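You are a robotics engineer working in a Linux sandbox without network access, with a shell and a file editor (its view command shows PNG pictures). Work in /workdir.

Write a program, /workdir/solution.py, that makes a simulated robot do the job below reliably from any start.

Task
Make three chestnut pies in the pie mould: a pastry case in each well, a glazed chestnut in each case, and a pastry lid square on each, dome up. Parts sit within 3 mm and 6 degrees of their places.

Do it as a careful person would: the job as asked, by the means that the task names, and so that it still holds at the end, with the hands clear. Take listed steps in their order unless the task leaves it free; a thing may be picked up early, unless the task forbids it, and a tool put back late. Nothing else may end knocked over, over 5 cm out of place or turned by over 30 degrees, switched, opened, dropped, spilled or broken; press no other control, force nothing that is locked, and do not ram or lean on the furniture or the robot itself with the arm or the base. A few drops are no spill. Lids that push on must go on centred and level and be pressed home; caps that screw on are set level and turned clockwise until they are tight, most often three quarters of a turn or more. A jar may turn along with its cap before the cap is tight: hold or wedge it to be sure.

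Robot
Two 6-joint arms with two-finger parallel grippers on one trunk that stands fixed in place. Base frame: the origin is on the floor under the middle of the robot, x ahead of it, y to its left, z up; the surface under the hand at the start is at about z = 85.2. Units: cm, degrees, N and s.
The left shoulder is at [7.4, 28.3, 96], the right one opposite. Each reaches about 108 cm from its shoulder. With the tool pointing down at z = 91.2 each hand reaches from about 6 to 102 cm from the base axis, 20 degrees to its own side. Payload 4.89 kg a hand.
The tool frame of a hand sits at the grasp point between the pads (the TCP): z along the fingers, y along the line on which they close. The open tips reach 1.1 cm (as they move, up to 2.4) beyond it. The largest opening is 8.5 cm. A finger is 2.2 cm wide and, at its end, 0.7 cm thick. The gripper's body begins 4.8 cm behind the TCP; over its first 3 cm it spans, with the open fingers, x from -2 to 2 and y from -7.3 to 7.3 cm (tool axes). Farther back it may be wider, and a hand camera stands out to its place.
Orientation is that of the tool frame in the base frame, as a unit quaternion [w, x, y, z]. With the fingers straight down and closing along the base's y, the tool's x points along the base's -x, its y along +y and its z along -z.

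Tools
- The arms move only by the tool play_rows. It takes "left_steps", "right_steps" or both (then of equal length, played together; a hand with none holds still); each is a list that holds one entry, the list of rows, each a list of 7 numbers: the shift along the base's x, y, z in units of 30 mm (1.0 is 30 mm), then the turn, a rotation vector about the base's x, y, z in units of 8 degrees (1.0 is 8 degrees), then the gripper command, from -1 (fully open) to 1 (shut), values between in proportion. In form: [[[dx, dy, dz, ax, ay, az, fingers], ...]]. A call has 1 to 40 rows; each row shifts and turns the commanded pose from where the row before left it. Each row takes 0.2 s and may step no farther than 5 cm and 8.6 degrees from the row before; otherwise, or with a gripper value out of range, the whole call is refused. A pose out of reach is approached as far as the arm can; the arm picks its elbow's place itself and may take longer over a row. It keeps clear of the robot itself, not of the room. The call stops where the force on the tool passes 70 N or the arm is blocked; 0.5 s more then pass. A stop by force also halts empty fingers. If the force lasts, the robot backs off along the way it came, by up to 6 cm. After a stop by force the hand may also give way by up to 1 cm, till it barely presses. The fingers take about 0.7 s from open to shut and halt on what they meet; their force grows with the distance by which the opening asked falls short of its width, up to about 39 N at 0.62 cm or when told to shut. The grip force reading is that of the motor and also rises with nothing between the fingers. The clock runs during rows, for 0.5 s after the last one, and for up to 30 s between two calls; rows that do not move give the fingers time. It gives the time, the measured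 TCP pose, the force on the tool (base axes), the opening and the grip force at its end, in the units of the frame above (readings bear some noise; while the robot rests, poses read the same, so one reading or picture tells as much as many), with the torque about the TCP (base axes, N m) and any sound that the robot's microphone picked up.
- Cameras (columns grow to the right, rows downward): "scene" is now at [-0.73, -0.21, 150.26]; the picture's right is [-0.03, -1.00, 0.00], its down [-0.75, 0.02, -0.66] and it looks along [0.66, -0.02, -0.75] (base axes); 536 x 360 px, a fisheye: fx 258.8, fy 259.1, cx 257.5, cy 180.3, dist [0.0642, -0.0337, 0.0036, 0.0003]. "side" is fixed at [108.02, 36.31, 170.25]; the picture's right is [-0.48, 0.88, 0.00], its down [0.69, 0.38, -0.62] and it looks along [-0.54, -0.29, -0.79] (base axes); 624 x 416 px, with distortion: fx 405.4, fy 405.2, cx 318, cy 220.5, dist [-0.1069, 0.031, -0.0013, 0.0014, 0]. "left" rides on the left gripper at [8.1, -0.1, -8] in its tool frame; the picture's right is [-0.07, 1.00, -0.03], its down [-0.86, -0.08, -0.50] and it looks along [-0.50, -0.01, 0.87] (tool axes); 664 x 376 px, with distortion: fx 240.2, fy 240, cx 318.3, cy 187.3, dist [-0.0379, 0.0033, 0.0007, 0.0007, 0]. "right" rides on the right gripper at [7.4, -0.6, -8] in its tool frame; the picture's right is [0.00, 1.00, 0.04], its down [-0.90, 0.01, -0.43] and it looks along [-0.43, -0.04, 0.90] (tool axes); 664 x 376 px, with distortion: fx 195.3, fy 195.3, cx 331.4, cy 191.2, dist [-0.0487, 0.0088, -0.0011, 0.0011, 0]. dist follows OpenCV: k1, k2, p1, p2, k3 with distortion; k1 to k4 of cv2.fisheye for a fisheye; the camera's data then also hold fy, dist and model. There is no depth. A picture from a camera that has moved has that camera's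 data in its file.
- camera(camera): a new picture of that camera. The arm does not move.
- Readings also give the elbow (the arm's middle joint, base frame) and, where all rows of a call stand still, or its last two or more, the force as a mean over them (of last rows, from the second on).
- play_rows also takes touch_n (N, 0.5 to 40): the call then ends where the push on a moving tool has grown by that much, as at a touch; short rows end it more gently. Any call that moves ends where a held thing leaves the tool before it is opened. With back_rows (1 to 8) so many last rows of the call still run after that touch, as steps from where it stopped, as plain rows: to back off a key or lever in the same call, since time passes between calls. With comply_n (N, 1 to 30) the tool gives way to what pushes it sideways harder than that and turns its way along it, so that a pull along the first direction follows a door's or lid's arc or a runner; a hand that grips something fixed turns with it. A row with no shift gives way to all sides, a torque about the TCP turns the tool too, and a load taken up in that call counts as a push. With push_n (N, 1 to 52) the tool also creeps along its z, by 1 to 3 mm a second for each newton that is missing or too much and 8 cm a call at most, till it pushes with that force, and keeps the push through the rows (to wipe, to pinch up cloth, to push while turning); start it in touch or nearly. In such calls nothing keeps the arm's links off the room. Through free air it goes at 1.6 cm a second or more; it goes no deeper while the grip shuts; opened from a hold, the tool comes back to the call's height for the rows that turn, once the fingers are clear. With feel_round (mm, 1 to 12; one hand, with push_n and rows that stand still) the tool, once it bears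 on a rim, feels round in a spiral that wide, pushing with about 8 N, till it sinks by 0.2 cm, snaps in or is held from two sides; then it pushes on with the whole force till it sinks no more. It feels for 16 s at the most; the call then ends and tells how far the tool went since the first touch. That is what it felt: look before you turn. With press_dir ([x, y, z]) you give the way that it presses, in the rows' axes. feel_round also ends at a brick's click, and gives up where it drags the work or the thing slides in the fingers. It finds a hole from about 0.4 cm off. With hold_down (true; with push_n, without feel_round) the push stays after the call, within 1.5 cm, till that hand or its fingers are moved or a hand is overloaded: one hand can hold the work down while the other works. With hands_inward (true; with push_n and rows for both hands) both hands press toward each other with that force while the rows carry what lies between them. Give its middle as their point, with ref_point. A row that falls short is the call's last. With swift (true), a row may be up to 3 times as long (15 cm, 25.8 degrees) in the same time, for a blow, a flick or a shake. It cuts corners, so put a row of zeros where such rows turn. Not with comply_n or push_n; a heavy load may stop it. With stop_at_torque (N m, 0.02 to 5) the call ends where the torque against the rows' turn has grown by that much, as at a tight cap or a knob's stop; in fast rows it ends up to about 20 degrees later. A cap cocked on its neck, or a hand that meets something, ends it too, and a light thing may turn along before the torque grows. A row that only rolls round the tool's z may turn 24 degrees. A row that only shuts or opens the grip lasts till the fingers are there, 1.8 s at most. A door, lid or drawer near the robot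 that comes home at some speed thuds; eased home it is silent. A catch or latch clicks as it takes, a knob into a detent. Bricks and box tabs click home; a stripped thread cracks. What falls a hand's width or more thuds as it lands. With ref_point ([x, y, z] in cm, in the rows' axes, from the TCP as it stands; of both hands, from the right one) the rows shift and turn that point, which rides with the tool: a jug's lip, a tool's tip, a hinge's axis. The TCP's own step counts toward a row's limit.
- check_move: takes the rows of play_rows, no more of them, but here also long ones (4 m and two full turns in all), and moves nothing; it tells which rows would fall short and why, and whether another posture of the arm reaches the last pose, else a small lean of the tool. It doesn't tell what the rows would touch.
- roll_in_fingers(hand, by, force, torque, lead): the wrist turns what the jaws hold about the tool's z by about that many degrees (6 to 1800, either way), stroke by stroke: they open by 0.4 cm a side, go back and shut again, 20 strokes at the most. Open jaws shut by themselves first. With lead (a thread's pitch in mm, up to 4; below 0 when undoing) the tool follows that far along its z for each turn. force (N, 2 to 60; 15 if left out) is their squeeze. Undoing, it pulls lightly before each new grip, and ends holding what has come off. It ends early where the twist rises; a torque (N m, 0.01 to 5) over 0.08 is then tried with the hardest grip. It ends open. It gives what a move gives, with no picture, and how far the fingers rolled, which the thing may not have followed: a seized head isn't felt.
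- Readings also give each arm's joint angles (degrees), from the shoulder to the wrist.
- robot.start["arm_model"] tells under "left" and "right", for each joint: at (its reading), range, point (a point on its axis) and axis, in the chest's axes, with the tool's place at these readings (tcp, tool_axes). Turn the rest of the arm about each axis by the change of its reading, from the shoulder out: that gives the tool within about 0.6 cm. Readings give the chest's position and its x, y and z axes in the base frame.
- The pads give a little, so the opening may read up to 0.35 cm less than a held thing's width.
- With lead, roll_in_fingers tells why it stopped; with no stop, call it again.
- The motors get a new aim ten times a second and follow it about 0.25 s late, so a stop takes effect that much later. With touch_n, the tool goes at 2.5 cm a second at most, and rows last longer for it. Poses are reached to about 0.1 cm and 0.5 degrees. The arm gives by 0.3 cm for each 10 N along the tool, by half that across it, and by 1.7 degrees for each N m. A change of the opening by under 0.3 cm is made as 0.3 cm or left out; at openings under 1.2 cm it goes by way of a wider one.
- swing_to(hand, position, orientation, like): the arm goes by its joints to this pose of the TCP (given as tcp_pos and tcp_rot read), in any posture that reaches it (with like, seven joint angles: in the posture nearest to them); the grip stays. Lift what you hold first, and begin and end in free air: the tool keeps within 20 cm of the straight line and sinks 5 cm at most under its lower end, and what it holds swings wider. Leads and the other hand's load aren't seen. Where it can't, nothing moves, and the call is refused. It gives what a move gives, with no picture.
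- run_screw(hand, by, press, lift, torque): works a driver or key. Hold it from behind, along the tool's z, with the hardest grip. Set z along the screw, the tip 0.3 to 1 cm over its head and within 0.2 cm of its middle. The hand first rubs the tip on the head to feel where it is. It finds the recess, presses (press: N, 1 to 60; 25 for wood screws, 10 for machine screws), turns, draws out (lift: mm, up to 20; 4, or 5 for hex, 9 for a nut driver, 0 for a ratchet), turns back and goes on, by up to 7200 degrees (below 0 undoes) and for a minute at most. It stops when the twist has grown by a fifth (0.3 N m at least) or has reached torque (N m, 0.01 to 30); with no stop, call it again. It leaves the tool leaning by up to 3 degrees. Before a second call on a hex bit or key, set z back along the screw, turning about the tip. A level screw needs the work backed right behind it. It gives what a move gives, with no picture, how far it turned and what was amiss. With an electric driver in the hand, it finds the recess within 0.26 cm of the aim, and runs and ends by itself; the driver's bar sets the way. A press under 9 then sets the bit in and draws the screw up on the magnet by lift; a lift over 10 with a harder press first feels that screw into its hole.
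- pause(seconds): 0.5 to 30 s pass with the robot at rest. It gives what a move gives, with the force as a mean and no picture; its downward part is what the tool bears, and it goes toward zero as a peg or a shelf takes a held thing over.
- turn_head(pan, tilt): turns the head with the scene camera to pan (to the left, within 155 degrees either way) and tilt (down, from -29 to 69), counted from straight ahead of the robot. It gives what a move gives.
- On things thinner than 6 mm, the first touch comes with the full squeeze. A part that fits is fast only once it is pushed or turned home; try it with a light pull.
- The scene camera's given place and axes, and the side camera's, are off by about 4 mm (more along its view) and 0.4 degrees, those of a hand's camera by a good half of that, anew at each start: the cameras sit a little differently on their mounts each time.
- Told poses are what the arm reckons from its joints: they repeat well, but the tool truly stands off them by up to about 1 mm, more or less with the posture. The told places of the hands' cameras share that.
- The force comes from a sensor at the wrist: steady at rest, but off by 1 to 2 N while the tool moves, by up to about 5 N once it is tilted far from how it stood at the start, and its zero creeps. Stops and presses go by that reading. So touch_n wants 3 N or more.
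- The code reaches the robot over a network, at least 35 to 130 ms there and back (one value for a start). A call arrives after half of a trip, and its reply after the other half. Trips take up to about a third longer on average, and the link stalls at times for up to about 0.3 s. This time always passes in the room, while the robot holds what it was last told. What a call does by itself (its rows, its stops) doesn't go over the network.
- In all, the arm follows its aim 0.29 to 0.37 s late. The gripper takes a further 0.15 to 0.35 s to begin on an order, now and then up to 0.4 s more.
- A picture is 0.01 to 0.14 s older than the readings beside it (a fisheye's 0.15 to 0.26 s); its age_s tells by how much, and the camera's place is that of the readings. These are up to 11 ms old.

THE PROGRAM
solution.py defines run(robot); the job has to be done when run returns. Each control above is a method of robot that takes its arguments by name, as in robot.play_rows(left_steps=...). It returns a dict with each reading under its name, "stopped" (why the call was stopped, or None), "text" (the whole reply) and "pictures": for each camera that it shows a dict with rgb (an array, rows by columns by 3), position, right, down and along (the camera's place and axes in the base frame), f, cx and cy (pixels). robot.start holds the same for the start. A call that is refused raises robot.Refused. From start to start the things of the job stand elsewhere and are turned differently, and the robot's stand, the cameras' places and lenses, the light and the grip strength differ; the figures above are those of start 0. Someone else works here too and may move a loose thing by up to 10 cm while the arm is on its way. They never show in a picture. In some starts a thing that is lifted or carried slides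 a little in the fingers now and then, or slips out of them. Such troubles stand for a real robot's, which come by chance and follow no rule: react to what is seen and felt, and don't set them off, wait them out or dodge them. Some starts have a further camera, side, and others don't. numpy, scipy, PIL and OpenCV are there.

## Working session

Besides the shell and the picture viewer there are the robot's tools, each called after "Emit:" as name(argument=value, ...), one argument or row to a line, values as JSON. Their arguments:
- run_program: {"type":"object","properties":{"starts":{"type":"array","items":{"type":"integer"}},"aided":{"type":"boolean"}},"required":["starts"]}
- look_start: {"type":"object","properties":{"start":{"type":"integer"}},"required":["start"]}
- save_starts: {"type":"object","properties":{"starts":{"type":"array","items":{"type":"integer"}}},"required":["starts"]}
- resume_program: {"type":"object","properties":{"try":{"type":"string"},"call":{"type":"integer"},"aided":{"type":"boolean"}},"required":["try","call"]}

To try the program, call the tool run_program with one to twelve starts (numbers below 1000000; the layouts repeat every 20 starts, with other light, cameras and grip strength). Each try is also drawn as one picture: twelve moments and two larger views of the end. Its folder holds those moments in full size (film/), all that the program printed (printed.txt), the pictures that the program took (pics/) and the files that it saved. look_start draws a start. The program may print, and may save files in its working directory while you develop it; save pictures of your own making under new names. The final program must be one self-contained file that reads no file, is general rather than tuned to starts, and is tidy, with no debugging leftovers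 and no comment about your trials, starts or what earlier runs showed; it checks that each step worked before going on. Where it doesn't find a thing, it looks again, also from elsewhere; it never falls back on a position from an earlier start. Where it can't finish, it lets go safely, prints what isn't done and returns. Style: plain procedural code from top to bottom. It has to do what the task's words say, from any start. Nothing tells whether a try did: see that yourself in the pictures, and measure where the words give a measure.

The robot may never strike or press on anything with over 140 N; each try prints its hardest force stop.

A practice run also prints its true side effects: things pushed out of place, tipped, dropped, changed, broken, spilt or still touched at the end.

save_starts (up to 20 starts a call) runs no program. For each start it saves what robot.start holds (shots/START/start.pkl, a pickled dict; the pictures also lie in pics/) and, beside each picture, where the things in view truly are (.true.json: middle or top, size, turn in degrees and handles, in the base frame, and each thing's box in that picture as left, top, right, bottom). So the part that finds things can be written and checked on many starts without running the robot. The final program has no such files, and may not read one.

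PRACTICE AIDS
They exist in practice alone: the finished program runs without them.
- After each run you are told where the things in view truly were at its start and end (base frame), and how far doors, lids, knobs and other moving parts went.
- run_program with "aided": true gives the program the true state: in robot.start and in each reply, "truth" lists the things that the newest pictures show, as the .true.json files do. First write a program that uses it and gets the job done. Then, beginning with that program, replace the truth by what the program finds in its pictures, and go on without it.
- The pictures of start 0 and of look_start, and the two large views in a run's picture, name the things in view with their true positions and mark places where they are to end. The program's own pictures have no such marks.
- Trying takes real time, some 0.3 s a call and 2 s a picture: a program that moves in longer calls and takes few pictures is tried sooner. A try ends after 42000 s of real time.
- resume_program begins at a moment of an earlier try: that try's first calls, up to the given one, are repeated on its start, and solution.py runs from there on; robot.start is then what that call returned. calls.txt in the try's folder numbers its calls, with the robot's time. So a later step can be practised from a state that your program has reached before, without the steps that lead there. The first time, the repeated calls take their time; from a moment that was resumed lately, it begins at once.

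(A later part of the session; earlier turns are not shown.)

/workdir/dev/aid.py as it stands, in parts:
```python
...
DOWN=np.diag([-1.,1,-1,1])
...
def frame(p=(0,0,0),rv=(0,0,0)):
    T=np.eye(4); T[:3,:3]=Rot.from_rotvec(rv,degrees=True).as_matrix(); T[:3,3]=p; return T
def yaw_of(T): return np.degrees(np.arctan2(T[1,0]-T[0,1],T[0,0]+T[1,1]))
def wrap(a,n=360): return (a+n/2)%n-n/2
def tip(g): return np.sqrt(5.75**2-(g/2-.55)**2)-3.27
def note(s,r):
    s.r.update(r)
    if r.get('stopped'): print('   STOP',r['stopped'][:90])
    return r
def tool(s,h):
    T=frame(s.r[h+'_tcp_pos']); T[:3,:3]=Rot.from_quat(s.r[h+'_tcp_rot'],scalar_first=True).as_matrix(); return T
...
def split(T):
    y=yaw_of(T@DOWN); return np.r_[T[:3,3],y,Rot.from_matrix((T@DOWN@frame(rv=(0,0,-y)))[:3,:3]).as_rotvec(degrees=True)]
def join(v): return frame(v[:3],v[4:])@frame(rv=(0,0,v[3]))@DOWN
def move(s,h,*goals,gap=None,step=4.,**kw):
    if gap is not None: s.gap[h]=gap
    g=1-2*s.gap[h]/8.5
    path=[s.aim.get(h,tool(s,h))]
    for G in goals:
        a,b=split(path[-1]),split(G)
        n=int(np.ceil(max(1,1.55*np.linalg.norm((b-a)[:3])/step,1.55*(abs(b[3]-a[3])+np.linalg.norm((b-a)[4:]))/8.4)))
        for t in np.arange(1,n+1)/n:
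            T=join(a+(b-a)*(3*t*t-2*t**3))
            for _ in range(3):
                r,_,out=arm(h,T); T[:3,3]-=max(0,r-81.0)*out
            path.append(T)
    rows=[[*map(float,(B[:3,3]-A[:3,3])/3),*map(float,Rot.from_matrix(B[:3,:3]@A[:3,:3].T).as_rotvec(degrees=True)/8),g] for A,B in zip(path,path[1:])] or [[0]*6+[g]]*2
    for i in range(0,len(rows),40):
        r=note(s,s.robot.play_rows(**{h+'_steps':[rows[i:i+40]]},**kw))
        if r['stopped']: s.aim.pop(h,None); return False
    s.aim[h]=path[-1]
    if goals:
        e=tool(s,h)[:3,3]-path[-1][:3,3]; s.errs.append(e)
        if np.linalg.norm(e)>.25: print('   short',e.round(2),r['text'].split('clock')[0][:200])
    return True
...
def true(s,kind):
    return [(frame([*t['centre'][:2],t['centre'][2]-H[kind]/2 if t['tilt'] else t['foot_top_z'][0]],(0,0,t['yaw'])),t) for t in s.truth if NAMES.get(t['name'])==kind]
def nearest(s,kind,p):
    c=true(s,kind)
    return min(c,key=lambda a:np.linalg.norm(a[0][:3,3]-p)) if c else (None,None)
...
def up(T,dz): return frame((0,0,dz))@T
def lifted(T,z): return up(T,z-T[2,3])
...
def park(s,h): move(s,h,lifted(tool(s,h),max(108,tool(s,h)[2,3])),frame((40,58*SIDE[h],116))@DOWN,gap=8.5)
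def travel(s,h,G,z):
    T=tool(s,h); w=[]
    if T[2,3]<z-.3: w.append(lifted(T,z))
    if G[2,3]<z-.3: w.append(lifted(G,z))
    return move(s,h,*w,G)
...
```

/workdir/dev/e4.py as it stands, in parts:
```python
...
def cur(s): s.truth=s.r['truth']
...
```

Emit:
run_program(
  starts=[1,2,3,6],
  aided=true,
)

```text
start 1: the program ran to its end; ended at 127 s after 46 calls; force stops 0; side effects: none; picture: runs/012_start1/film.png
truly, at the start (base frame, cm): pie mould middle [71.3, -10.0, 86.5], turned -132.0 degrees; pastry case middle [74.4, 30.5, 87.3], turned 53.0 degrees; glazed chestnut middle [62.4, 5.6, 87.0], turned 79.0 degrees; pastry lid middle [75.8, 21.8, 86.9], turned 26.0 degrees; pastry case middle [87.0, 22.7, 87.2], turned -105.0 degrees; glazed chestnut middle [58.9, 7.8, 87.0], turned 48.0 degrees; pastry lid middle [54.8, -25.5, 86.9], turned 149.0 degrees; pastry case middle [81.9, 14.2, 87.5], turned 87.0 degrees; glazed chestnut middle [56.2, 2.2, 87.0], turned -124.0 degrees; pastry lid middle [88.8, 10.9, 86.9], turned -24.0 degrees; blue board middle [51.2, -18.2, 85.7], turned 19.0 degrees; shallow chestnut dish middle [58.4, 5.2, 86.3], turned 62.0 degrees; large pan support middle [91.4, -41.1, 88.1], turned 9.0 degrees; green board middle [82.1, 16.7, 85.7], turned 39.0 degrees; small pan support middle [92.1, -21.0, 88.1], turned 41.0 degrees
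truly, at the end (base frame, cm): pie mould middle [71.3, -10.0, 86.5], turned -132.0 degrees; pastry case middle [76.7, -4.0, 87.3], turned 138.0 degrees; glazed chestnut middle [76.6, -3.9, 87.3], turned 138.0 degrees; pastry lid middle [75.8, 21.8, 86.9], turned 26.0 degrees; pastry case middle [71.4, -10.0, 87.3], turned -42.0 degrees; glazed chestnut middle [71.4, -9.8, 87.3], turned 138.0 degrees; pastry lid middle [54.8, -25.5, 86.9], turned 149.0 degrees; pastry case middle [65.8, -15.9, 87.3], turned 138.0 degrees; glazed chestnut middle [65.7, -15.9, 87.3], turned -41.0 degrees; pastry lid middle [88.8, 10.9, 86.9], turned -24.0 degrees; blue board middle [51.2, -18.2, 85.7], turned 19.0 degrees; shallow chestnut dish middle [58.4, 5.2, 86.3], turned 62.0 degrees; small pan support middle [92.1, -21.0, 88.1], turned 41.0 degrees; large pan support middle [91.4, -41.1, 88.1], turned 9.0 degrees; green board middle [82.1, 16.7, 85.7], turned 39.0 degrees
truly, parts that move: scale power button slides from 0 (shut) to 2 (open) mm: -0 at the start, -0 to -0 on the way, -0 at the end
   STOP stopped in row 7 (left hand): the held thing left the tool; the commanded pose is now the 
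not in well [74.4, 30.6, 87.3] y65.0 t9
   STOP stopped in row 20 (left hand): the held thing left the tool; the commanded pose is now the
   STOP stopped in row 21 (left hand): the held thing left the tool; the commanded pose is now the
0.5 3.05 F 0.7 -0.1 (2.91, 7.2) (3.14, 0.1) shift in nut frame [ 0.07 -0.07 -1.2 ] off [ 0.14 -0.01  0.4 ] tilt 0 0 dyaw 0.0 case [0. 0. 0.]
0.5 3.2 F 0.3 -0.1 (2.91, 5.8) (3.14, 0.0) shift in nut frame [ 0.14 -0.01 -1.25] off [-0.13  0.15  0.4 ] tilt 1 0 dyaw 0.0 case [ 0.  -0.1  0. ]
0.5 3.05 F 0.7 0.6 (2.91, 5.4) (3.14, 0.1) shift in nut frame [-0.14  0.01 -1.2 ] off [0.07 0.07 0.4 ] tilt 0 0 dyaw 1.0 case [-0.1  0.1  0. ]
track [0.037 0.034 0.041]

start 2: the program ran to its end; ended at 124 s after 48 calls; force stops 0; side effects: mp case1 broken; picture: runs/012_start2/film.png
truly, at the start (base frame, cm): pie mould middle [59.7, -1.5, 85.7], turned -113.0 degrees; pastry case middle [57.3, 31.5, 86.7], turned 43.0 degrees; glazed chestnut middle [50.0, 11.3, 86.2], turned 84.0 degrees; pastry lid middle [73.4, 21.5, 86.1], turned 73.0 degrees; pastry case middle [68.2, 30.4, 86.7], turned 71.0 degrees; glazed chestnut middle [46.4, 16.2, 86.2], turned 154.0 degrees; pastry lid middle [44.5, -12.2, 86.1], turned 173.0 degrees; pastry case middle [36.4, -9.5, 86.7], turned 30.0 degrees; glazed chestnut middle [45.6, 11.0, 86.2], turned 178.0 degrees; pastry lid middle [51.8, -20.4, 86.1], turned -89.0 degrees; blue board middle [67.6, 29.2, 84.9], turned 53.0 degrees; green board middle [43.6, -12.9, 84.9], turned 51.0 degrees; shallow chestnut dish middle [47.6, 14.9, 85.5], turned 69.0 degrees; kitchen scale middle [87.4, 39.2, 85.8], turned 76.0 degrees; scale power button middle [90.2, 33.2, 86.4], slid to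 -0.0 (shut 0.0, open 0.2); scale tare button middle [91.8, 42.8, 86.4], slid to -0.0 (shut 0.0, open 0.2)
truly, at the end (base frame, cm): pie mould middle [59.7, -1.6, 85.7], turned -113.0 degrees; pastry case middle [62.8, 5.9, 86.2], turned 67.0 degrees; glazed chestnut middle [62.9, 6.2, 86.4], turned 72.0 degrees; pastry lid middle [73.4, 21.5, 86.1], turned 73.0 degrees; pastry case middle [59.7, -1.6, 86.5], turned -23.0 degrees; glazed chestnut middle [59.6, -1.5, 86.5], turned 158.0 degrees; pastry lid middle [44.5, -12.2, 86.1], turned 173.0 degrees; pastry case middle [56.5, -9.0, 86.5], turned -23.0 degrees; glazed chestnut middle [56.5, -8.9, 86.5], turned 158.0 degrees; pastry lid middle [51.8, -20.4, 86.1], turned -89.0 degrees; green board middle [43.6, -12.9, 84.9], turned 51.0 degrees; shallow chestnut dish middle [47.5, 15.1, 85.5], turned 70.0 degrees; small pan support middle [86.6, -3.3, 87.3], turned 51.0 degrees; large pan support middle [89.7, -25.5, 87.3], turned 29.0 degrees; blue board middle [67.6, 29.2, 84.9], turned 53.0 degrees
truly, parts that move: scale power button slides from 0 (shut) to 2 (open) mm: -0 at the start, -0 to -0 on the way, -0 at the end; scale tare button slides from 0 (shut) to 2 (open) mm: -0 at the start, -0 to -0 on the way, -0 at the end
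   STOP stopped in row 2 (left hand): the held thing left the tool; the commanded pose is now the 
lost (2.77, 2.0) [-1.9, 0.7, 6.6] [63.0, 6.2, 86.5] y67.0 t0
   short [0.02 0.08 0.7 ] 
   STOP stopped in row 2 (left hand): the held thing left the tool; the commanded pose is now the 
lost (2.63, 0.9) [-4.6, 4.3, 15.7] [63.0, 6.3, 86.4] y69.0 t0
   short [0.06 0.03 0.61] 
   STOP stopped in row 2 (left hand): the held thing left the tool; the commanded pose is now the 
lost (2.77, 2.3) [-3.9, 2.3, 17.0] [62.9, 6.2, 86.4] y72.0 t0
0.5 3.2 F 0.5 0.2 (2.92, 7.2) (3.11, 0.0) shift in nut frame [ 0.13 -0.05 -1.2 ] off [-0.13  0.05  0.4 ] tilt 0 0 dyaw 1.0 case [0. 0. 0.]
0.5 3.05 F 1.9 -0.3 (2.92, 5.7) (3.11, 0.1) shift in nut frame [ 0.04 -0.09 -1.25] off [-0.04  0.09  0.4 ] tilt 1 0 dyaw 1.0 case [0. 0. 0.]
track [0.03  0.032 0.175]

start 3: the program ran to its end; ended at 106 s after 41 calls; force stops 0; side effects: none; picture: runs/012_start3/film.png
truly, at the start (base frame, cm): pie mould middle [69.1, -5.7, 87.1], turned 43.0 degrees; pastry case middle [69.6, 27.9, 88.0], turned 55.0 degrees; glazed chestnut middle [55.7, -2.2, 87.5], turned -118.0 degrees; pastry lid middle [46.7, -14.2, 87.5], turned 118.0 degrees; pastry case middle [53.3, -21.2, 88.0], turned -102.0 degrees; glazed chestnut middle [53.2, 2.7, 87.5], turned 172.0 degrees; pastry lid middle [64.7, 22.1, 87.5], turned 145.0 degrees; pastry case middle [82.8, 15.2, 88.0], turned 118.0 degrees; glazed chestnut middle [50.8, -1.3, 87.5], turned 43.0 degrees; pastry lid middle [40.9, -5.6, 87.5], turned -42.0 degrees; green board middle [45.6, -15.0, 86.3], turned 38.0 degrees; shallow chestnut dish middle [53.8, -1.3, 86.8], turned 49.0 degrees; blue board middle [75.0, 19.8, 86.3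], turned 55.0 degrees
truly, at the end (base frame, cm): pie mould middle [69.1, -5.7, 87.1], turned 43.0 degrees; pastry case middle [63.2, -11.2, 87.8], turned 43.0 degrees; glazed chestnut middle [63.4, -10.7, 87.8], turned -129.0 degrees; pastry lid middle [46.7, -14.2, 87.5], turned 118.0 degrees; pastry case middle [69.1, -5.7, 87.8], turned -47.0 degrees; glazed chestnut middle [69.0, -5.6, 87.8], turned -48.0 degrees; pastry lid middle [64.7, 22.1, 87.5], turned 145.0 degrees; pastry case middle [75.0, -0.3, 87.8], turned 133.0 degrees; glazed chestnut middle [75.4, -0.5, 87.8], turned 138.0 degrees; pastry lid middle [40.9, -5.6, 87.5], turned -42.0 degrees; blue board middle [75.0, 19.8, 86.3], turned 55.0 degrees; shallow chestnut dish middle [53.8, -1.3, 86.8], turned 49.0 degrees; small pan support middle [95.1, -15.7, 88.7], turned 34.0 degrees; scale power button middle [95.1, 20.3, 87.8], slid to -0.0 (shut 0.0, open 0.2); green board middle [45.6, -15.0, 86.3], turned 38.0 degrees; kitchen scale middle [99.0, 25.7, 87.1], turned 15.0 degrees
truly, parts that move: scale power button slides from 0 (shut) to 2 (open) mm: -0 at the start, -0 to -0 on the way, -0 at the end
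   STOP stopped in row 2 (left hand): the held thing left the tool; the commanded pose is now the 
0.5 3.05 F 0.1 0.4 (2.92, 5.0) (3.12, 0.1) shift in nut frame [-0.49 -0.23 -1.2 ] off [0.49 0.23 0.4 ] tilt 0 0 dyaw 8.0 case [0. 0. 0.]
0.5 3.2 F -0.3 0.2 (2.92, 5.4) (3.12, 0.0) shift in nut frame [-0.21 -0.07 -1.2 ] off [-0.14 -0.    0.4 ] tilt 0 0 dyaw -2.0 case [0. 0. 0.]
0.5 3.05 F 0.2 0.3 (2.92, 5.3) (3.17, 0.0) shift in nut frame [-0.42 -0.01 -1.2 ] off [-0.42 -0.16  0.4 ] tilt 0 0 dyaw 4.0 case [ 0.  -0.1  0. ]
track [0.023 0.024 0.035]

start 6: the program ran to its end; ended at 100 s after 41 calls; force stops 0; side effects: none; picture: runs/012_start6/film.png
truly, at the start (base frame, cm): pie mould middle [53.5, 31.3, 85.3], turned -99.0 degrees; pastry case middle [26.5, 54.9, 86.0], turned 121.0 degrees; glazed chestnut middle [35.8, 34.8, 85.8], turned -73.0 degrees; pastry lid middle [34.0, 8.6, 85.7], turned 21.0 degrees; pastry case middle [37.9, 55.5, 86.3], turned 123.0 degrees; glazed chestnut middle [29.2, 37.1, 85.8], turned 15.0 degrees; pastry lid middle [42.8, 8.3, 85.7], turned 119.0 degrees; pastry case middle [49.2, 55.5, 86.3], turned -102.0 degrees; glazed chestnut middle [31.5, 33.0, 85.8], turned -97.0 degrees; pastry lid middle [53.8, 7.4, 85.7], turned 2.0 degrees; shallow chestnut dish middle [32.3, 36.9, 85.0], turned 97.0 degrees; blue board middle [42.7, 56.8, 84.5], turned 85.0 degrees; green board middle [44.0, 8.0, 84.5], turned 91.0 degrees; scale power button middle [57.7, 65.0, 86.0], slid to -0.0 (shut 0.0, open 0.2); kitchen scale middle [54.1, 70.5, 85.3], turned 83.0 degrees; scale tare button middle [58.0, 74.7, 86.0], slid to -0.0 (shut 0.0, open 0.2)
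truly, at the end (base frame, cm): pie mould middle [53.5, 31.3, 85.3], turned -99.0 degrees; pastry case middle [54.8, 39.3, 86.1], turned 171.0 degrees; glazed chestnut middle [55.0, 39.3, 86.1], turned -6.0 degrees; pastry lid middle [34.0, 8.6, 85.7], turned 21.0 degrees; pastry case middle [53.5, 31.4, 86.1], turned 171.0 degrees; glazed chestnut middle [53.4, 31.4, 86.1], turned -9.0 degrees; pastry lid middle [42.8, 8.3, 85.7], turned 119.0 degrees; pastry case middle [52.3, 23.4, 86.1], turned -99.0 degrees; glazed chestnut middle [52.3, 23.5, 86.1], turned -99.0 degrees; pastry lid middle [53.8, 7.4, 85.7], turned 2.0 degrees; green board middle [44.0, 8.0, 84.5], turned 91.0 degrees; shallow chestnut dish middle [32.2, 37.1, 85.0], turned 98.0 degrees; small pan support middle [75.7, 40.6, 86.9], turned 91.0 degrees; blue board middle [42.7, 56.8, 84.5], turned 85.0 degrees; large pan support middle [91.6, 27.4, 86.9], turned 95.0 degrees; scale power button middle [57.7, 65.0, 86.0], slid to -0.0 (shut 0.0, open 0.2)
truly, parts that move: scale power button slides from 0 (shut) to 2 (open) mm: -0 at the start, -0 to -0 on the way, -0 at the end; scale tare button slides from 0 (shut) to 2 (open) mm: -0 at the start, -0 to -0 on the way, -0 at the end
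   STOP stopped in row 2 (left hand): the held thing left the tool; the commanded pose is now the 
0.5 3.05 F 4.0 -0.2 (2.81, 2.8) (3.04, 0.1) shift in nut frame [ 0.21 -0.08 -1.05] off [-0.2  -0.03  0.4 ] tilt 1 0 dyaw 0.0 case [0. 0. 0.]
0.5 3.2 F 0.3 0.6 (2.93, 4.7) (3.13, 0.0) shift in nut frame [-0.2  -0.03 -1.25] off [0.1  0.02 0.4 ] tilt 1 0 dyaw -1.0 case [-0.1  0.   0. ]
0.5 3.05 F 2.0 1.0 (2.93, 4.2) (3.13, 0.0) shift in nut frame [-0.1  -0.02 -1.2 ] off [-0.1  -0.02  0.4 ] tilt 0 0 dyaw 0.0 case [0. 0. 0.]
track [0.035 0.035 0.049]
```

```bash
cd /workdir; cat > dev/e7.py <<'E'

def job(s):
    M=true(s,'mould')[0][0]; table=M[2,3]
    h='left'; park(s,'right'); P=true(s,'nut')[0][0]; W=frame((63,42,table))
    first=True
    for k,ht,drop,ask,op in ((1,.8,1.1,2.7,3.1),(1,.8,1.1,2.7,5),(1,.8,1.1,2.3,3.1),(1,.95,1.0,2.7,3.1),(1,.55,1.4,2.7,3.2),(0,.7,1.2,2.6,3.1),(1,.8,.3,2.7,3.1)):
        out=[]
        for rep in range(7):
            cur(s); P,t=nearest(s,'nut',P[:3,3])
            G=frame((0,0,ht+tip(2.9)))@DOWN; A=P@frame(rv=(0,0,90*k))
            if abs(yaw_of(A))>90: A=A@frame(rv=(0,0,180))
            A=A@G; s.gap[h]=3.8
            if first: travel(s,h,up(A,2),table+9)
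            move(s,h,up(A,1.8),A,step=1); move(s,h,gap=ask)
            B=W@frame((0,0,drop))@G
            if first: travel(s,h,up(B,2),table+9); first=False
            move(s,h,lifted(A,B[2,3]) if np.linalg.norm(A[:2,3]-B[:2,3])<3 else B,B,step=1); cur(s); Q0,t0=nearest(s,'nut',W[:3,3])
            move(s,h,gap=op); move(s,h,up(B,1.5)); cur(s); P,t=nearest(s,'nut',W[:3,3])
            d=(np.linalg.inv(Q0)@P)[:3,3]; out.append('(%.2f %.2f %.1f t%d)'%(*d,t0['tilt']))
        print(k,ht,drop,ask,op,*out)
E
cat dev/aid.py dev/e4.py dev/e7.py > solution.py
```

```text
(no output)
```

Emit:
run_program(
  starts=[0],
  aided=true,
)

```text
start 0: the program ran to its end; ended at 602 s after 250 calls; force stops 45, the hardest at 87 N; side effects: mp nut1 on the floor; mp nut2 on the floor; mp nut3 on the floor; mp dish broken; picture: runs/013_start0/film.png
truly, at the start (base frame, cm): pie mould middle [61.5, -2.7, 86.3], turned 35.0 degrees; pastry case middle [79.7, 35.4, 86.7], turned -47.0 degrees; glazed chestnut middle [52.4, 9.7, 86.8], turned 168.0 degrees; pastry lid middle [77.1, 16.1, 86.7], turned 85.0 degrees; pastry case middle [61.2, 16.4, 86.7], turned 159.0 degrees; glazed chestnut middle [51.1, 16.3, 86.8], turned 10.0 degrees; pastry lid middle [39.0, -8.6, 86.7], turned 106.0 degrees; pastry case middle [35.5, -0.9, 87.3], turned 52.0 degrees; glazed chestnut middle [46.2, 13.3, 86.8], turned -117.0 degrees; pastry lid middle [41.4, -18.1, 86.7], turned 159.0 degrees; shallow chestnut dish middle [49.4, 12.3, 86.0], turned 28.0 degrees; blue board middle [71.0, 22.1, 85.5], turned 50.0 degrees; green board middle [40.1, -8.9, 85.5], turned 21.0 degrees; large pan support middle [84.3, -33.9, 87.9], turned 18.0 degrees; small pan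 support middle [84.8, -11.9, 87.9], turned 75.0 degrees
truly, at the end (base frame, cm): pie mould middle [61.5, -2.7, 86.3], turned 35.0 degrees; pastry case middle [79.7, 35.4, 86.7], turned -47.0 degrees; glazed chestnut middle [25.4, 97.2, 1.0], turned 7.0 degrees; pastry lid middle [78.1, 17.9, 86.7], turned 59.0 degrees; pastry case middle [62.6, 16.6, 86.7], turned 163.0 degrees; glazed chestnut middle [80.1, 77.8, 1.3], turned 168.0 degrees; pastry lid middle [39.0, -8.6, 86.7], turned 106.0 degrees; pastry case middle [35.5, -0.9, 87.3], turned 52.0 degrees; glazed chestnut middle [-6.3, 105.9, 1.6], turned 96.0 degrees; pastry lid middle [41.4, -18.1, 86.7], turned 159.0 degrees; blue board middle [75.3, 25.9, 85.5], turned 24.0 degrees; kitchen scale middle [92.7, 28.7, 86.3], turned 43.0 degrees; scale power button middle [91.8, 22.1, 87.0], slid to -0.0 (shut 0.0, open 0.2); scale tare button middle [98.4, 29.3, 87.0], slid to -0.0 (shut 0.0, open 0.2); egg wash bowl middle [106.7, 47.5, 87.5], turned 21.0 degrees
truly, parts that move: scale power button slides from 0 (shut) to 2 (open) mm: -0 at the start, -0 to -0 on the way, -0 at the end; scale tare button slides from 0 (shut) to 2 (open) mm: -0 at the start, -0 to -0 on the way, -0 at the end
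d its limit at 84 N (the reading
   STOP stopped in row 26 (left hand): the force on the tool passed its limit at 79 N (the reading
   STOP stopped in row 27 (left hand): the force on the tool passed its limit at 84 N (the reading
   short [ 0.01 -0.17 -0.23] 
   STOP stopped in row 26 (left hand): the force on the tool passed its limit at 79 N (the reading
   STOP stopped in row 26 (left hand): the force on the tool passed its limit at 84 N (the reading
   STOP stopped in row 26 (left hand): the force on the tool passed its limit at 82 N (the reading
1 0.55 1.4 2.7 3.2 (-0.00 -0.00 0.0 t0) (-0.00 -0.00 0.0 t0) (-0.00 -0.00 0.0 t0) (-0.00 -0.00 0.0 t0) (-0.00 -0.00 0.0 t0) (-0.00 -0.00 0.0 t0) (-0.00 -0.00 0.0 t0)
   STOP stopped in row 26 (left hand): the force on the tool passed its limit at 82 N (the reading
   STOP stopped in row 27 (left hand): the force on the tool passed its limit at 79 N (the reading
   STOP stopped in row 27 (left hand): the force on the tool passed its limit at 80 N (the reading
   STOP stopped in row 27 (left hand): the force on the tool passed its limit at 83 N (the reading
   STOP stopped in row 26 (left hand): the force on the tool passed its limit at 81 N (the reading
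   STOP stopped in row 26 (left hand): the force on the tool passed its limit at 80 N (the reading
   STOP stopped in row 27 (left hand): the force on the tool passed its limit at 81 N (the reading
0 0.7 1.2 2.6 3.1 (-0.00 -0.00 0.0 t0) (-0.00 -0.00 0.0 t0) (-0.00 -0.00 0.0 t0) (-0.00 -0.00 0.0 t0) (-0.00 -0.00 0.0 t0) (-0.00 -0.00 0.0 t0) (-0.00 -0.00 0.0 t0)
   STOP stopped in row 26 (left hand): the force on the tool passed its limit at 83 N (the reading
   short [ 0.03 -0.1  -0.24] 
   short [ 0.04 -0.09 -0.24] 
   STOP stopped in row 24 (left hand): the force on the tool passed its limit at 81 N (the reading
   STOP stopped in row 25 (left hand): the force on the tool passed its limit at 78 N (the reading
   STOP stopped in row 25 (left hand): the force on the tool passed its limit at 78 N (the reading
   STOP stopped in row 25 (left hand): the force on the tool passed its limit at 78 N (the reading
   STOP stopped in row 25 (left hand): the force on the tool passed its limit at 78 N (the reading
   STOP stopped in row 25 (left hand): the force on the tool passed its limit at 78 N (the reading
1 0.8 0.3 2.7 3.1 (-0.00 -0.00 0.0 t0) (-0.00 -0.00 0.0 t0) (-0.00 -0.00 0.0 t0) (-0.00 -0.00 0.0 t0) (-0.00 -0.00 0.0 t0) (-0.00 -0.00 0.0 t0) (-0.00 -0.00 0.0 t0)
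```

```bash
cd /workdir; sed -i 's/W=frame((63,42,table))/W=frame((68,24.6,table+.6))/; s/            G=frame((0,0,ht+tip(2.9)))@DOWN/            assert P[2,3]>table-.2\n            G=frame((0,0,ht+tip(2.9)))@DOWN/' dev/e7.py; sed -i "s/print('   STOP',r\['stopped'\]\[:90\])/print('   STOP',r['stopped'][11:62])/" dev/aid.py; cat dev/aid.py dev/e4.py dev/e7.py > solution.py
```

```text
(no output)
```

Emit:
run_program(
  starts=[0],
  aided=true,
)

```text
start 0: the program ran to its end; ended at 381 s after 248 calls; force stops 0; side effects: none; picture: runs/014_start0/film.png
truly, at the start (base frame, cm): pie mould middle [61.5, -2.7, 86.3], turned 35.0 degrees; pastry case middle [79.7, 35.4, 86.7], turned -47.0 degrees; glazed chestnut middle [52.4, 9.7, 86.8], turned 168.0 degrees; pastry lid middle [77.1, 16.1, 86.7], turned 85.0 degrees; pastry case middle [61.2, 16.4, 86.7], turned 159.0 degrees; glazed chestnut middle [51.1, 16.3, 86.8], turned 10.0 degrees; pastry lid middle [39.0, -8.6, 86.7], turned 106.0 degrees; pastry case middle [35.5, -0.9, 87.3], turned 52.0 degrees; glazed chestnut middle [46.2, 13.3, 86.8], turned -117.0 degrees; pastry lid middle [41.4, -18.1, 86.7], turned 159.0 degrees; shallow chestnut dish middle [49.4, 12.3, 86.0], turned 28.0 degrees; blue board middle [71.0, 22.1, 85.5], turned 50.0 degrees; green board middle [40.1, -8.9, 85.5], turned 21.0 degrees; large pan support middle [84.3, -33.9, 87.9], turned 18.0 degrees; small pan support middle [84.8, -11.9, 87.9], turned 75.0 degrees
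truly, at the end (base frame, cm): pie mould middle [61.5, -2.7, 86.3], turned 35.0 degrees; pastry case middle [79.7, 35.4, 86.7], turned -47.0 degrees; glazed chestnut middle [68.0, 24.6, 86.9], turned -89.0 degrees; pastry lid middle [77.1, 16.1, 86.7], turned 85.0 degrees; pastry case middle [61.2, 16.4, 86.7], turned 159.0 degrees; glazed chestnut middle [51.1, 16.3, 86.8], turned 10.0 degrees; pastry lid middle [39.0, -8.6, 86.7], turned 106.0 degrees; pastry case middle [35.5, -0.9, 87.3], turned 52.0 degrees; glazed chestnut middle [46.2, 13.3, 86.8], turned -117.0 degrees; pastry lid middle [41.4, -18.1, 86.7], turned 159.0 degrees; blue board middle [71.1, 22.1, 85.5], turned 50.0 degrees; shallow chestnut dish middle [49.4, 12.3, 86.0], turned 28.0 degrees; scale power button middle [91.8, 22.1, 87.0], slid to -0.0 (shut 0.0, open 0.2); kitchen scale middle [92.7, 28.7, 86.3], turned 43.0 degrees; scale tare button middle [98.4, 29.3, 87.0], slid to -0.0 (shut 0.0, open 0.2); small pan support middle [84.8, -11.9, 87.9], turned 75.0 degrees
truly, parts that move: scale power button slides from 0 (shut) to 2 (open) mm: -0 at the start, -0 to -0 on the way, -0 at the end; scale tare button slides from 0 (shut) to 2 (open) mm: -0 at the start, -0 to -0 on the way, -0 at the end
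10 -1.0 t0) (-0.10 -0.10 -0.9 t0) (-0.20 -0.10 -1.0 t0) (-0.20 -0.10 -1.1 t0) (-0.30 -0.10 -1.0 t0) (-0.20 -0.10 -1.0 t0) (-0.20 -0.10 -1.0 t0)
   short [ 0.02 -0.01 -0.32] 
   short [-0.01  0.02 -0.35] 
   short [ 0.    0.03 -0.32] 
   short [-0.04  0.04 -0.31] 
   short [-0.04  0.02 -0.38] 
   short [ 0.01 -0.03 -0.32] 
   short [-0.04 -0.01 -0.39] 
   short [-0.04  0.   -0.4 ] 
   short [ 0.   -0.03 -0.31] 
   short [-0.01 -0.01 -0.34] 
   short [-0.02 -0.01 -0.42] 
   short [ 0.   -0.02 -0.33] 
   short [-0.03  0.01 -0.33] 
   short [-0.03  0.   -0.44] 
   short [-0.01  0.02 -0.4 ] 
   short [-0.03  0.03 -0.37] 
   short [-0.06  0.03 -0.48] 
   short [ 0.01  0.   -0.44] 
   short [-0.02  0.03 -0.38] 
   short [-0.02  0.02 -0.46] 
1 0.55 1.4 2.7 3.2 (-0.30 -0.30 -1.4 t0) (-0.30 -0.10 -1.4 t0) (-0.40 -0.20 -1.3 t0) (-0.30 -0.10 -1.4 t0) (-0.30 -0.30 -1.4 t0) (-0.40 -0.30 -1.4 t0) (-0.30 -0.30 -1.4 t0)
   short [-0.02  0.   -0.41] 
   short [-0.03 -0.02 -0.45] 
   short [-0.06  0.   -0.49] 
   short [-0.03  0.03 -0.47] 
   short [ 0.02  0.01 -0.42] 
   short [-0.02  0.01 -0.49] 
   short [ 0.01  0.02 -0.46] 
   short [ 0.01  0.02 -0.48] 
   short [ 0.    0.01 -0.52] 
   short [ 0.01  0.01 -0.44] 
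   short [-0.01  0.03 -0.45] 
   short [-0.01  0.01 -0.48] 
   short [ 0.01  0.01 -0.46] 
   short [ 0.01 -0.01 -0.45] 
   short [-0.02  0.   -0.45] 
   short [ 0.02  0.03 -0.45] 
   short [-0.02  0.01 -0.5 ] 
   short [-0.03  0.   -0.53] 
   short [ 0.    0.01 -0.51] 
   short [ 0.01  0.03 -0.55] 
   short [-0.03  0.02 -0.5 ] 
0 0.7 1.2 2.6 3.1 (0.00 0.40 -1.2 t0) (0.10 0.20 -1.2 t0) (0.00 0.40 -1.2 t0) (0.10 0.30 -1.2 t0) (0.10 0.30 -1.2 t0) (0.00 0.30 -1.2 t0) (0.10 0.30 -1.2 t0)
   short [ 0.01  0.01 -0.48] 
   short [ 0.01 -0.03 -0.53] 
   short [-0.01 -0.03 -0.57] 
   short [-0.02 -0.04 -0.51] 
   short [ 0.01  0.05 -0.54] 
   short [-0.02  0.01 -0.51] 
   short [-0.01  0.03 -0.51] 
   short [-0.01  0.02 -0.57] 
   short [-0.04  0.01 -0.56] 
   short [-0.03 -0.01 -0.54] 
   short [ 0.01  0.02 -0.57] 
   short [-0.03  0.01 -0.57] 
   short [-0.01 -0.01 -0.6 ] 
   short [ 0.01 -0.02 -0.52] 
   short [-0.03  0.   -0.56] 
   short [ 0.01  0.   -0.53] 
   short [-0.02 -0.03 -0.61] 
   short [-0.02 -0.03 -0.56] 
   short [ 0.    0.01 -0.53] 
   short [-0.02 -0.01 -0.56] 
   short [-0.01  0.   -0.59] 
1 0.8 0.3 2.7 3.1 (0.00 -0.10 -0.2 t0) (-0.10 -0.10 -0.3 t0) (0.00 0.00 -0.3 t0) (-0.10 -0.10 -0.3 t0) (0.00 -0.10 -0.4 t0) (0.00 -0.10 -0.3 t0) (0.00 0.00 -0.3 t0)
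```

```bash
cd /workdir; grep -v short runs/014_start0/printed.txt; grep -c short runs/014_start0/printed.txt; grep -n short runs/014_start0/printed.txt | head -3
```

```text
1 0.8 1.1 2.7 3.1 (0.30 0.00 -0.9 t0) (-0.40 0.10 -1.1 t0) (-0.20 0.00 -1.1 t0) (-0.10 -0.10 -1.1 t0) (-0.40 0.20 -1.1 t0) (-0.30 -0.11 -1.1 t0) (-0.30 -0.10 -1.1 t0)
1 0.8 1.1 2.7 5 (-0.30 0.10 -1.2 t0) (-0.30 0.20 -1.1 t0) (-0.30 -0.10 -1.1 t0) (-0.30 -0.10 -1.1 t0) (-0.20 -0.10 -1.2 t0) (-0.20 0.00 -1.1 t0) (-0.20 -0.10 -1.1 t0)
1 0.8 1.1 2.3 3.1 (-0.20 -0.10 -1.1 t0) (-0.40 -0.10 -1.1 t0) (-0.10 0.00 -1.1 t0) (-0.20 0.00 -1.1 t0) (-0.30 -0.11 -1.1 t0) (-0.20 -0.10 -1.1 t0) (-0.40 -0.20 -1.2 t0)
1 0.95 1.0 2.7 3.1 (-0.40 -0.10 -1.0 t0) (-0.10 -0.10 -0.9 t0) (-0.20 -0.10 -1.0 t0) (-0.20 -0.10 -1.1 t0) (-0.30 -0.10 -1.0 t0) (-0.20 -0.10 -1.0 t0) (-0.20 -0.10 -1.0 t0)
1 0.55 1.4 2.7 3.2 (-0.30 -0.30 -1.4 t0) (-0.30 -0.10 -1.4 t0) (-0.40 -0.20 -1.3 t0) (-0.30 -0.10 -1.4 t0) (-0.30 -0.30 -1.4 t0) (-0.40 -0.30 -1.4 t0) (-0.30 -0.30 -1.4 t0)
0 0.7 1.2 2.6 3.1 (0.00 0.40 -1.2 t0) (0.10 0.20 -1.2 t0) (0.00 0.40 -1.2 t0) (0.10 0.30 -1.2 t0) (0.10 0.30 -1.2 t0) (0.00 0.30 -1.2 t0) (0.10 0.30 -1.2 t0)
1 0.8 0.3 2.7 3.1 (0.00 -0.10 -0.2 t0) (-0.10 -0.10 -0.3 t0) (0.00 0.00 -0.3 t0) (-0.10 -0.10 -0.3 t0) (0.00 -0.10 -0.4 t0) (0.00 -0.10 -0.3 t0) (0.00 0.00 -0.3 t0)
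80
3:   short [-0.02  0.04 -0.25] 
4:   short [-0.03  0.03 -0.26] 
6:   short [-0.02  0.06 -0.25] 
```

```bash
cd /workdir; python3 - <<'E'
s=open('dev/aid.py').read()
s=s.replace("    s.aim[h]=path[-1]\n","    s.aim[h]=join(.7*split(path[-1])+.3*split(tool(s,h)))\n")
open('dev/aid.py','w').write(s)
E
cat > dev/e7.py <<'E'

def job(s):
    M=true(s,'mould')[0][0]; table=M[2,3]
    h='left'; park(s,'right'); P=true(s,'nut')[0][0]; W=frame((68,24.6,table+.6))
    first=True; k=1; ht=.85; drop=1.1; ask=2.7; op=3.1
    for yaw,pitch,roll in ((0,0,0),(60,0,0),(-60,0,0),(0,0,3),(0,0,-3),(0,0,8),(0,0,-8),(0,6,0),(0,-6,0),(0,15,0),(0,-15,0),(0,30,0),(0,-30,0)):
        out=[]
        for rep in range(5):
            cur(s); P,t=nearest(s,'nut',P[:3,3])
            assert P[2,3]>table-.2 and t['tilt']<5,t
            G=frame((0,0,ht+tip(2.9)))@DOWN; A=P@frame(rv=(0,0,90*k))
            if abs(yaw_of(A))>90: A=A@frame(rv=(0,0,180))
            A=A@G; s.gap[h]=3.8
            if first: travel(s,h,up(A,2),table+9)
            move(s,h,up(A,1.8),A,step=1); move(s,h,gap=ask)
            Y=frame(rv=(0,0,yaw)); B=W@Y@frame((0,0,drop+ht),(roll,pitch,0))@frame((0,0,-ht))@G
            if first: travel(s,h,up(B,2),table+9); first=False
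            move(s,h,lifted(A,B[2,3]) if np.linalg.norm(A[:2,3]-B[:2,3])<3 else B,B,step=1); cur(s); Q0,t0=nearest(s,'nut',W[:3,3])
            move(s,h,gap=op); move(s,h,up(B,1.5)); cur(s); P,t=nearest(s,'nut',W[:3,3])
            d=Y[:3,:3].T@(np.array(t['centre'])-t0['centre']); out.append('(%.2f %.2f %.1f y%d)'%(*d,wrap(t['yaw']-yaw)))
        print(yaw,pitch,roll,*out)
E
cat dev/aid.py dev/e4.py dev/e7.py > solution.py
```

```text
(no output)
```

Emit:
run_program(
  starts=[0],
  aided=true,
)

```text
start 0: the program ran to its end; ended at 533 s after 328 calls; force stops 0; side effects: none; picture: runs/015_start0/film.png
truly, at the start (base frame, cm): pie mould middle [61.5, -2.7, 86.3], turned 35.0 degrees; pastry case middle [79.7, 35.4, 86.7], turned -47.0 degrees; glazed chestnut middle [52.4, 9.7, 86.8], turned 168.0 degrees; pastry lid middle [77.1, 16.1, 86.7], turned 85.0 degrees; pastry case middle [61.2, 16.4, 86.7], turned 159.0 degrees; glazed chestnut middle [51.1, 16.3, 86.8], turned 10.0 degrees; pastry lid middle [39.0, -8.6, 86.7], turned 106.0 degrees; pastry case middle [35.5, -0.9, 87.3], turned 52.0 degrees; glazed chestnut middle [46.2, 13.3, 86.8], turned -117.0 degrees; pastry lid middle [41.4, -18.1, 86.7], turned 159.0 degrees; shallow chestnut dish middle [49.4, 12.3, 86.0], turned 28.0 degrees; blue board middle [71.0, 22.1, 85.5], turned 50.0 degrees; green board middle [40.1, -8.9, 85.5], turned 21.0 degrees; large pan support middle [84.3, -33.9, 87.9], turned 18.0 degrees; small pan support middle [84.8, -11.9, 87.9], turned 75.0 degrees
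truly, at the end (base frame, cm): pie mould middle [61.5, -2.7, 86.3], turned 35.0 degrees; pastry case middle [79.7, 35.4, 86.7], turned -47.0 degrees; glazed chestnut middle [69.2, 24.1, 86.9], turned 104.0 degrees; pastry lid middle [77.1, 16.1, 86.7], turned 85.0 degrees; pastry case middle [61.2, 16.4, 86.7], turned 159.0 degrees; glazed chestnut middle [51.2, 16.3, 86.8], turned 10.0 degrees; pastry lid middle [39.0, -8.6, 86.7], turned 106.0 degrees; pastry case middle [35.5, -0.9, 87.3], turned 52.0 degrees; glazed chestnut middle [46.2, 13.3, 86.8], turned -117.0 degrees; pastry lid middle [41.4, -18.1, 86.7], turned 159.0 degrees; blue board middle [71.1, 22.1, 85.5], turned 50.0 degrees; shallow chestnut dish middle [49.4, 12.3, 86.0], turned 28.0 degrees; scale power button middle [91.8, 22.1, 87.0], slid to -0.0 (shut 0.0, open 0.2); kitchen scale middle [92.7, 28.7, 86.3], turned 43.0 degrees; scale tare button middle [98.4, 29.3, 87.0], slid to -0.0 (shut 0.0, open 0.2); small pan support middle [84.8, -11.9, 87.9], turned 75.0 degrees
truly, parts that move: scale power button slides from 0 (shut) to 2 (open) mm: -0 at the start, -0 to -0 on the way, -0 at the end; scale tare button slides from 0 (shut) to 2 (open) mm: -0 at the start, -0 to -0 on the way, -0 at the end
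0 0 0 (0.00 0.40 -0.9 y91) (0.20 -0.40 -1.0 y90) (0.10 -0.30 -1.0 y89) (0.10 -0.40 -1.1 y88) (0.10 -0.30 -1.0 y94)
60 0 0 (0.06 0.50 -1.0 y92) (0.01 -0.22 -1.1 y92) (0.06 -0.31 -1.0 y89) (0.11 -0.40 -1.0 y91) (0.15 -0.26 -1.0 y89)
-60 0 0 (0.11 -0.41 -1.0 y91) (0.04 -0.14 -1.0 y90) (0.02 -0.36 -1.1 y89) (0.04 -0.14 -1.0 y90) (0.03 0.45 -1.0 y91)
0 0 3 (0.00 -0.20 -1.1 y90) (0.10 -0.40 -1.1 y90) (0.10 -0.30 -1.1 y88) (0.10 -0.40 -1.1 y90) (0.10 -0.40 -1.1 y90)
0 0 -3 (0.00 -0.40 -1.1 y90) (0.10 -0.40 -1.1 y88) (-0.10 -0.50 -1.0 y88) (0.20 -0.60 -1.1 y93) (0.10 -0.20 -1.1 y87)
0 0 8 (0.00 0.60 -1.0 y92) (0.10 -0.20 -1.0 y88) (0.10 -0.30 -1.1 y90) (0.10 -0.20 -1.0 y88) (0.10 -0.10 -1.1 y89)
0 0 -8 (0.00 -0.30 -1.1 y89) (0.10 -0.50 -1.0 y89) (0.10 -0.30 -1.0 y89) (0.10 -0.30 -1.1 y93) (0.10 -0.50 -1.0 y90)
0 6 0 (0.20 -0.60 -1.1 y95) (0.00 -0.30 -1.0 y91) (0.00 -0.20 -1.0 y90) (-0.10 -0.30 -1.1 y90) (0.00 -0.40 -1.1 y91)
0 -6 0 (0.30 -0.40 -1.0 y89) (0.30 -0.50 -1.1 y89) (0.30 -0.50 -1.1 y90) (0.30 -0.40 -1.0 y90) (0.20 -0.30 -1.1 y90)
0 15 0 (-0.20 -0.20 -1.0 y93) (-0.20 -0.20 -1.1 y91) (-0.10 -0.20 -1.0 y92) (-0.30 -0.10 -1.0 y88) (-0.30 -0.20 -1.1 y91)
0 -15 0 (0.80 -0.40 -1.1 y97) (0.80 -0.40 -1.1 y97) (0.60 -0.10 -1.0 y90) (1.00 -0.40 -1.1 y99) (0.60 -0.50 -1.0 y88)
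0 30 0 (-1.10 0.10 -1.0 y88) (-0.90 0.20 -1.0 y88) (-1.20 -0.20 -1.0 y82) (-1.20 -0.20 -1.0 y79) (-1.10 -0.40 -1.0 y87)
0 -30 0 (1.40 -0.40 -1.0 y104) (1.50 -0.30 -1.1 y102) (1.00 0.10 -1.1 y82) (1.40 -0.30 -1.1 y98) (1.40 -0.60 -1.1 y104)
```

```bash
cd /workdir; cat > dev/e7.py <<'E'

def job(s):
    M=true(s,'mould')[0][0]; table=M[2,3]
    h='left'; park(s,'right'); P=true(s,'nut')[0][0]; W=frame((68,24.6,table+.6))
    first=True; ask=2.7; op=3.1
    for ht,roll,pitch in ((.7,0,0),(.7,4,0),(.7,8,0),(.7,-4,0),(.7,-8,0),(.7,-12,0),(.85,0,0),(.85,-6,0),(.55,0,0),(1.0,0,0)):
        out=[]; drop=2.5-.5-ht
        for rep in range(6):
            cur(s); P,t=nearest(s,'nut',P[:3,3])
            assert P[2,3]>table-.2 and t['tilt']<5,t
            G=frame((0,0,ht+tip(2.9)))@DOWN; A=P
            if abs(yaw_of(A))>90: G=frame(rv=(0,0,180))@G
            A=A@G; s.gap[h]=3.8
            if first: travel(s,h,up(A,2),table+9); Y=frame(rv=(0,0,round(t['yaw']/180)*180))
            move(s,h,up(A,1.8),A,step=1); move(s,h,gap=ask); g=s.r[h+'_finger_gap']
            B=W@Y@frame((0,0,drop+ht),(roll,pitch,0))@frame((0,0,-ht))@G
            if first: travel(s,h,up(B,2),table+9); first=False
            move(s,h,lifted(A,B[2,3]) if np.linalg.norm(A[:2,3]-B[:2,3])<3 else B,B,step=1); cur(s); Q0,t0=nearest(s,'nut',W[:3,3])
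            move(s,h,gap=op); move(s,h,up(B,1.5)); cur(s); P,t=nearest(s,'nut',W[:3,3])
            d=Y[:3,:3].T@(np.array(t['centre'])-W[:3,3]); out.append('(%.1f %.1f t%d)'%(*d[:2],t0['tilt']))
        print(ht,roll,pitch,g,*out)
E
cat dev/aid.py dev/e4.py dev/e7.py > solution.py
```

```text
(no output)
```

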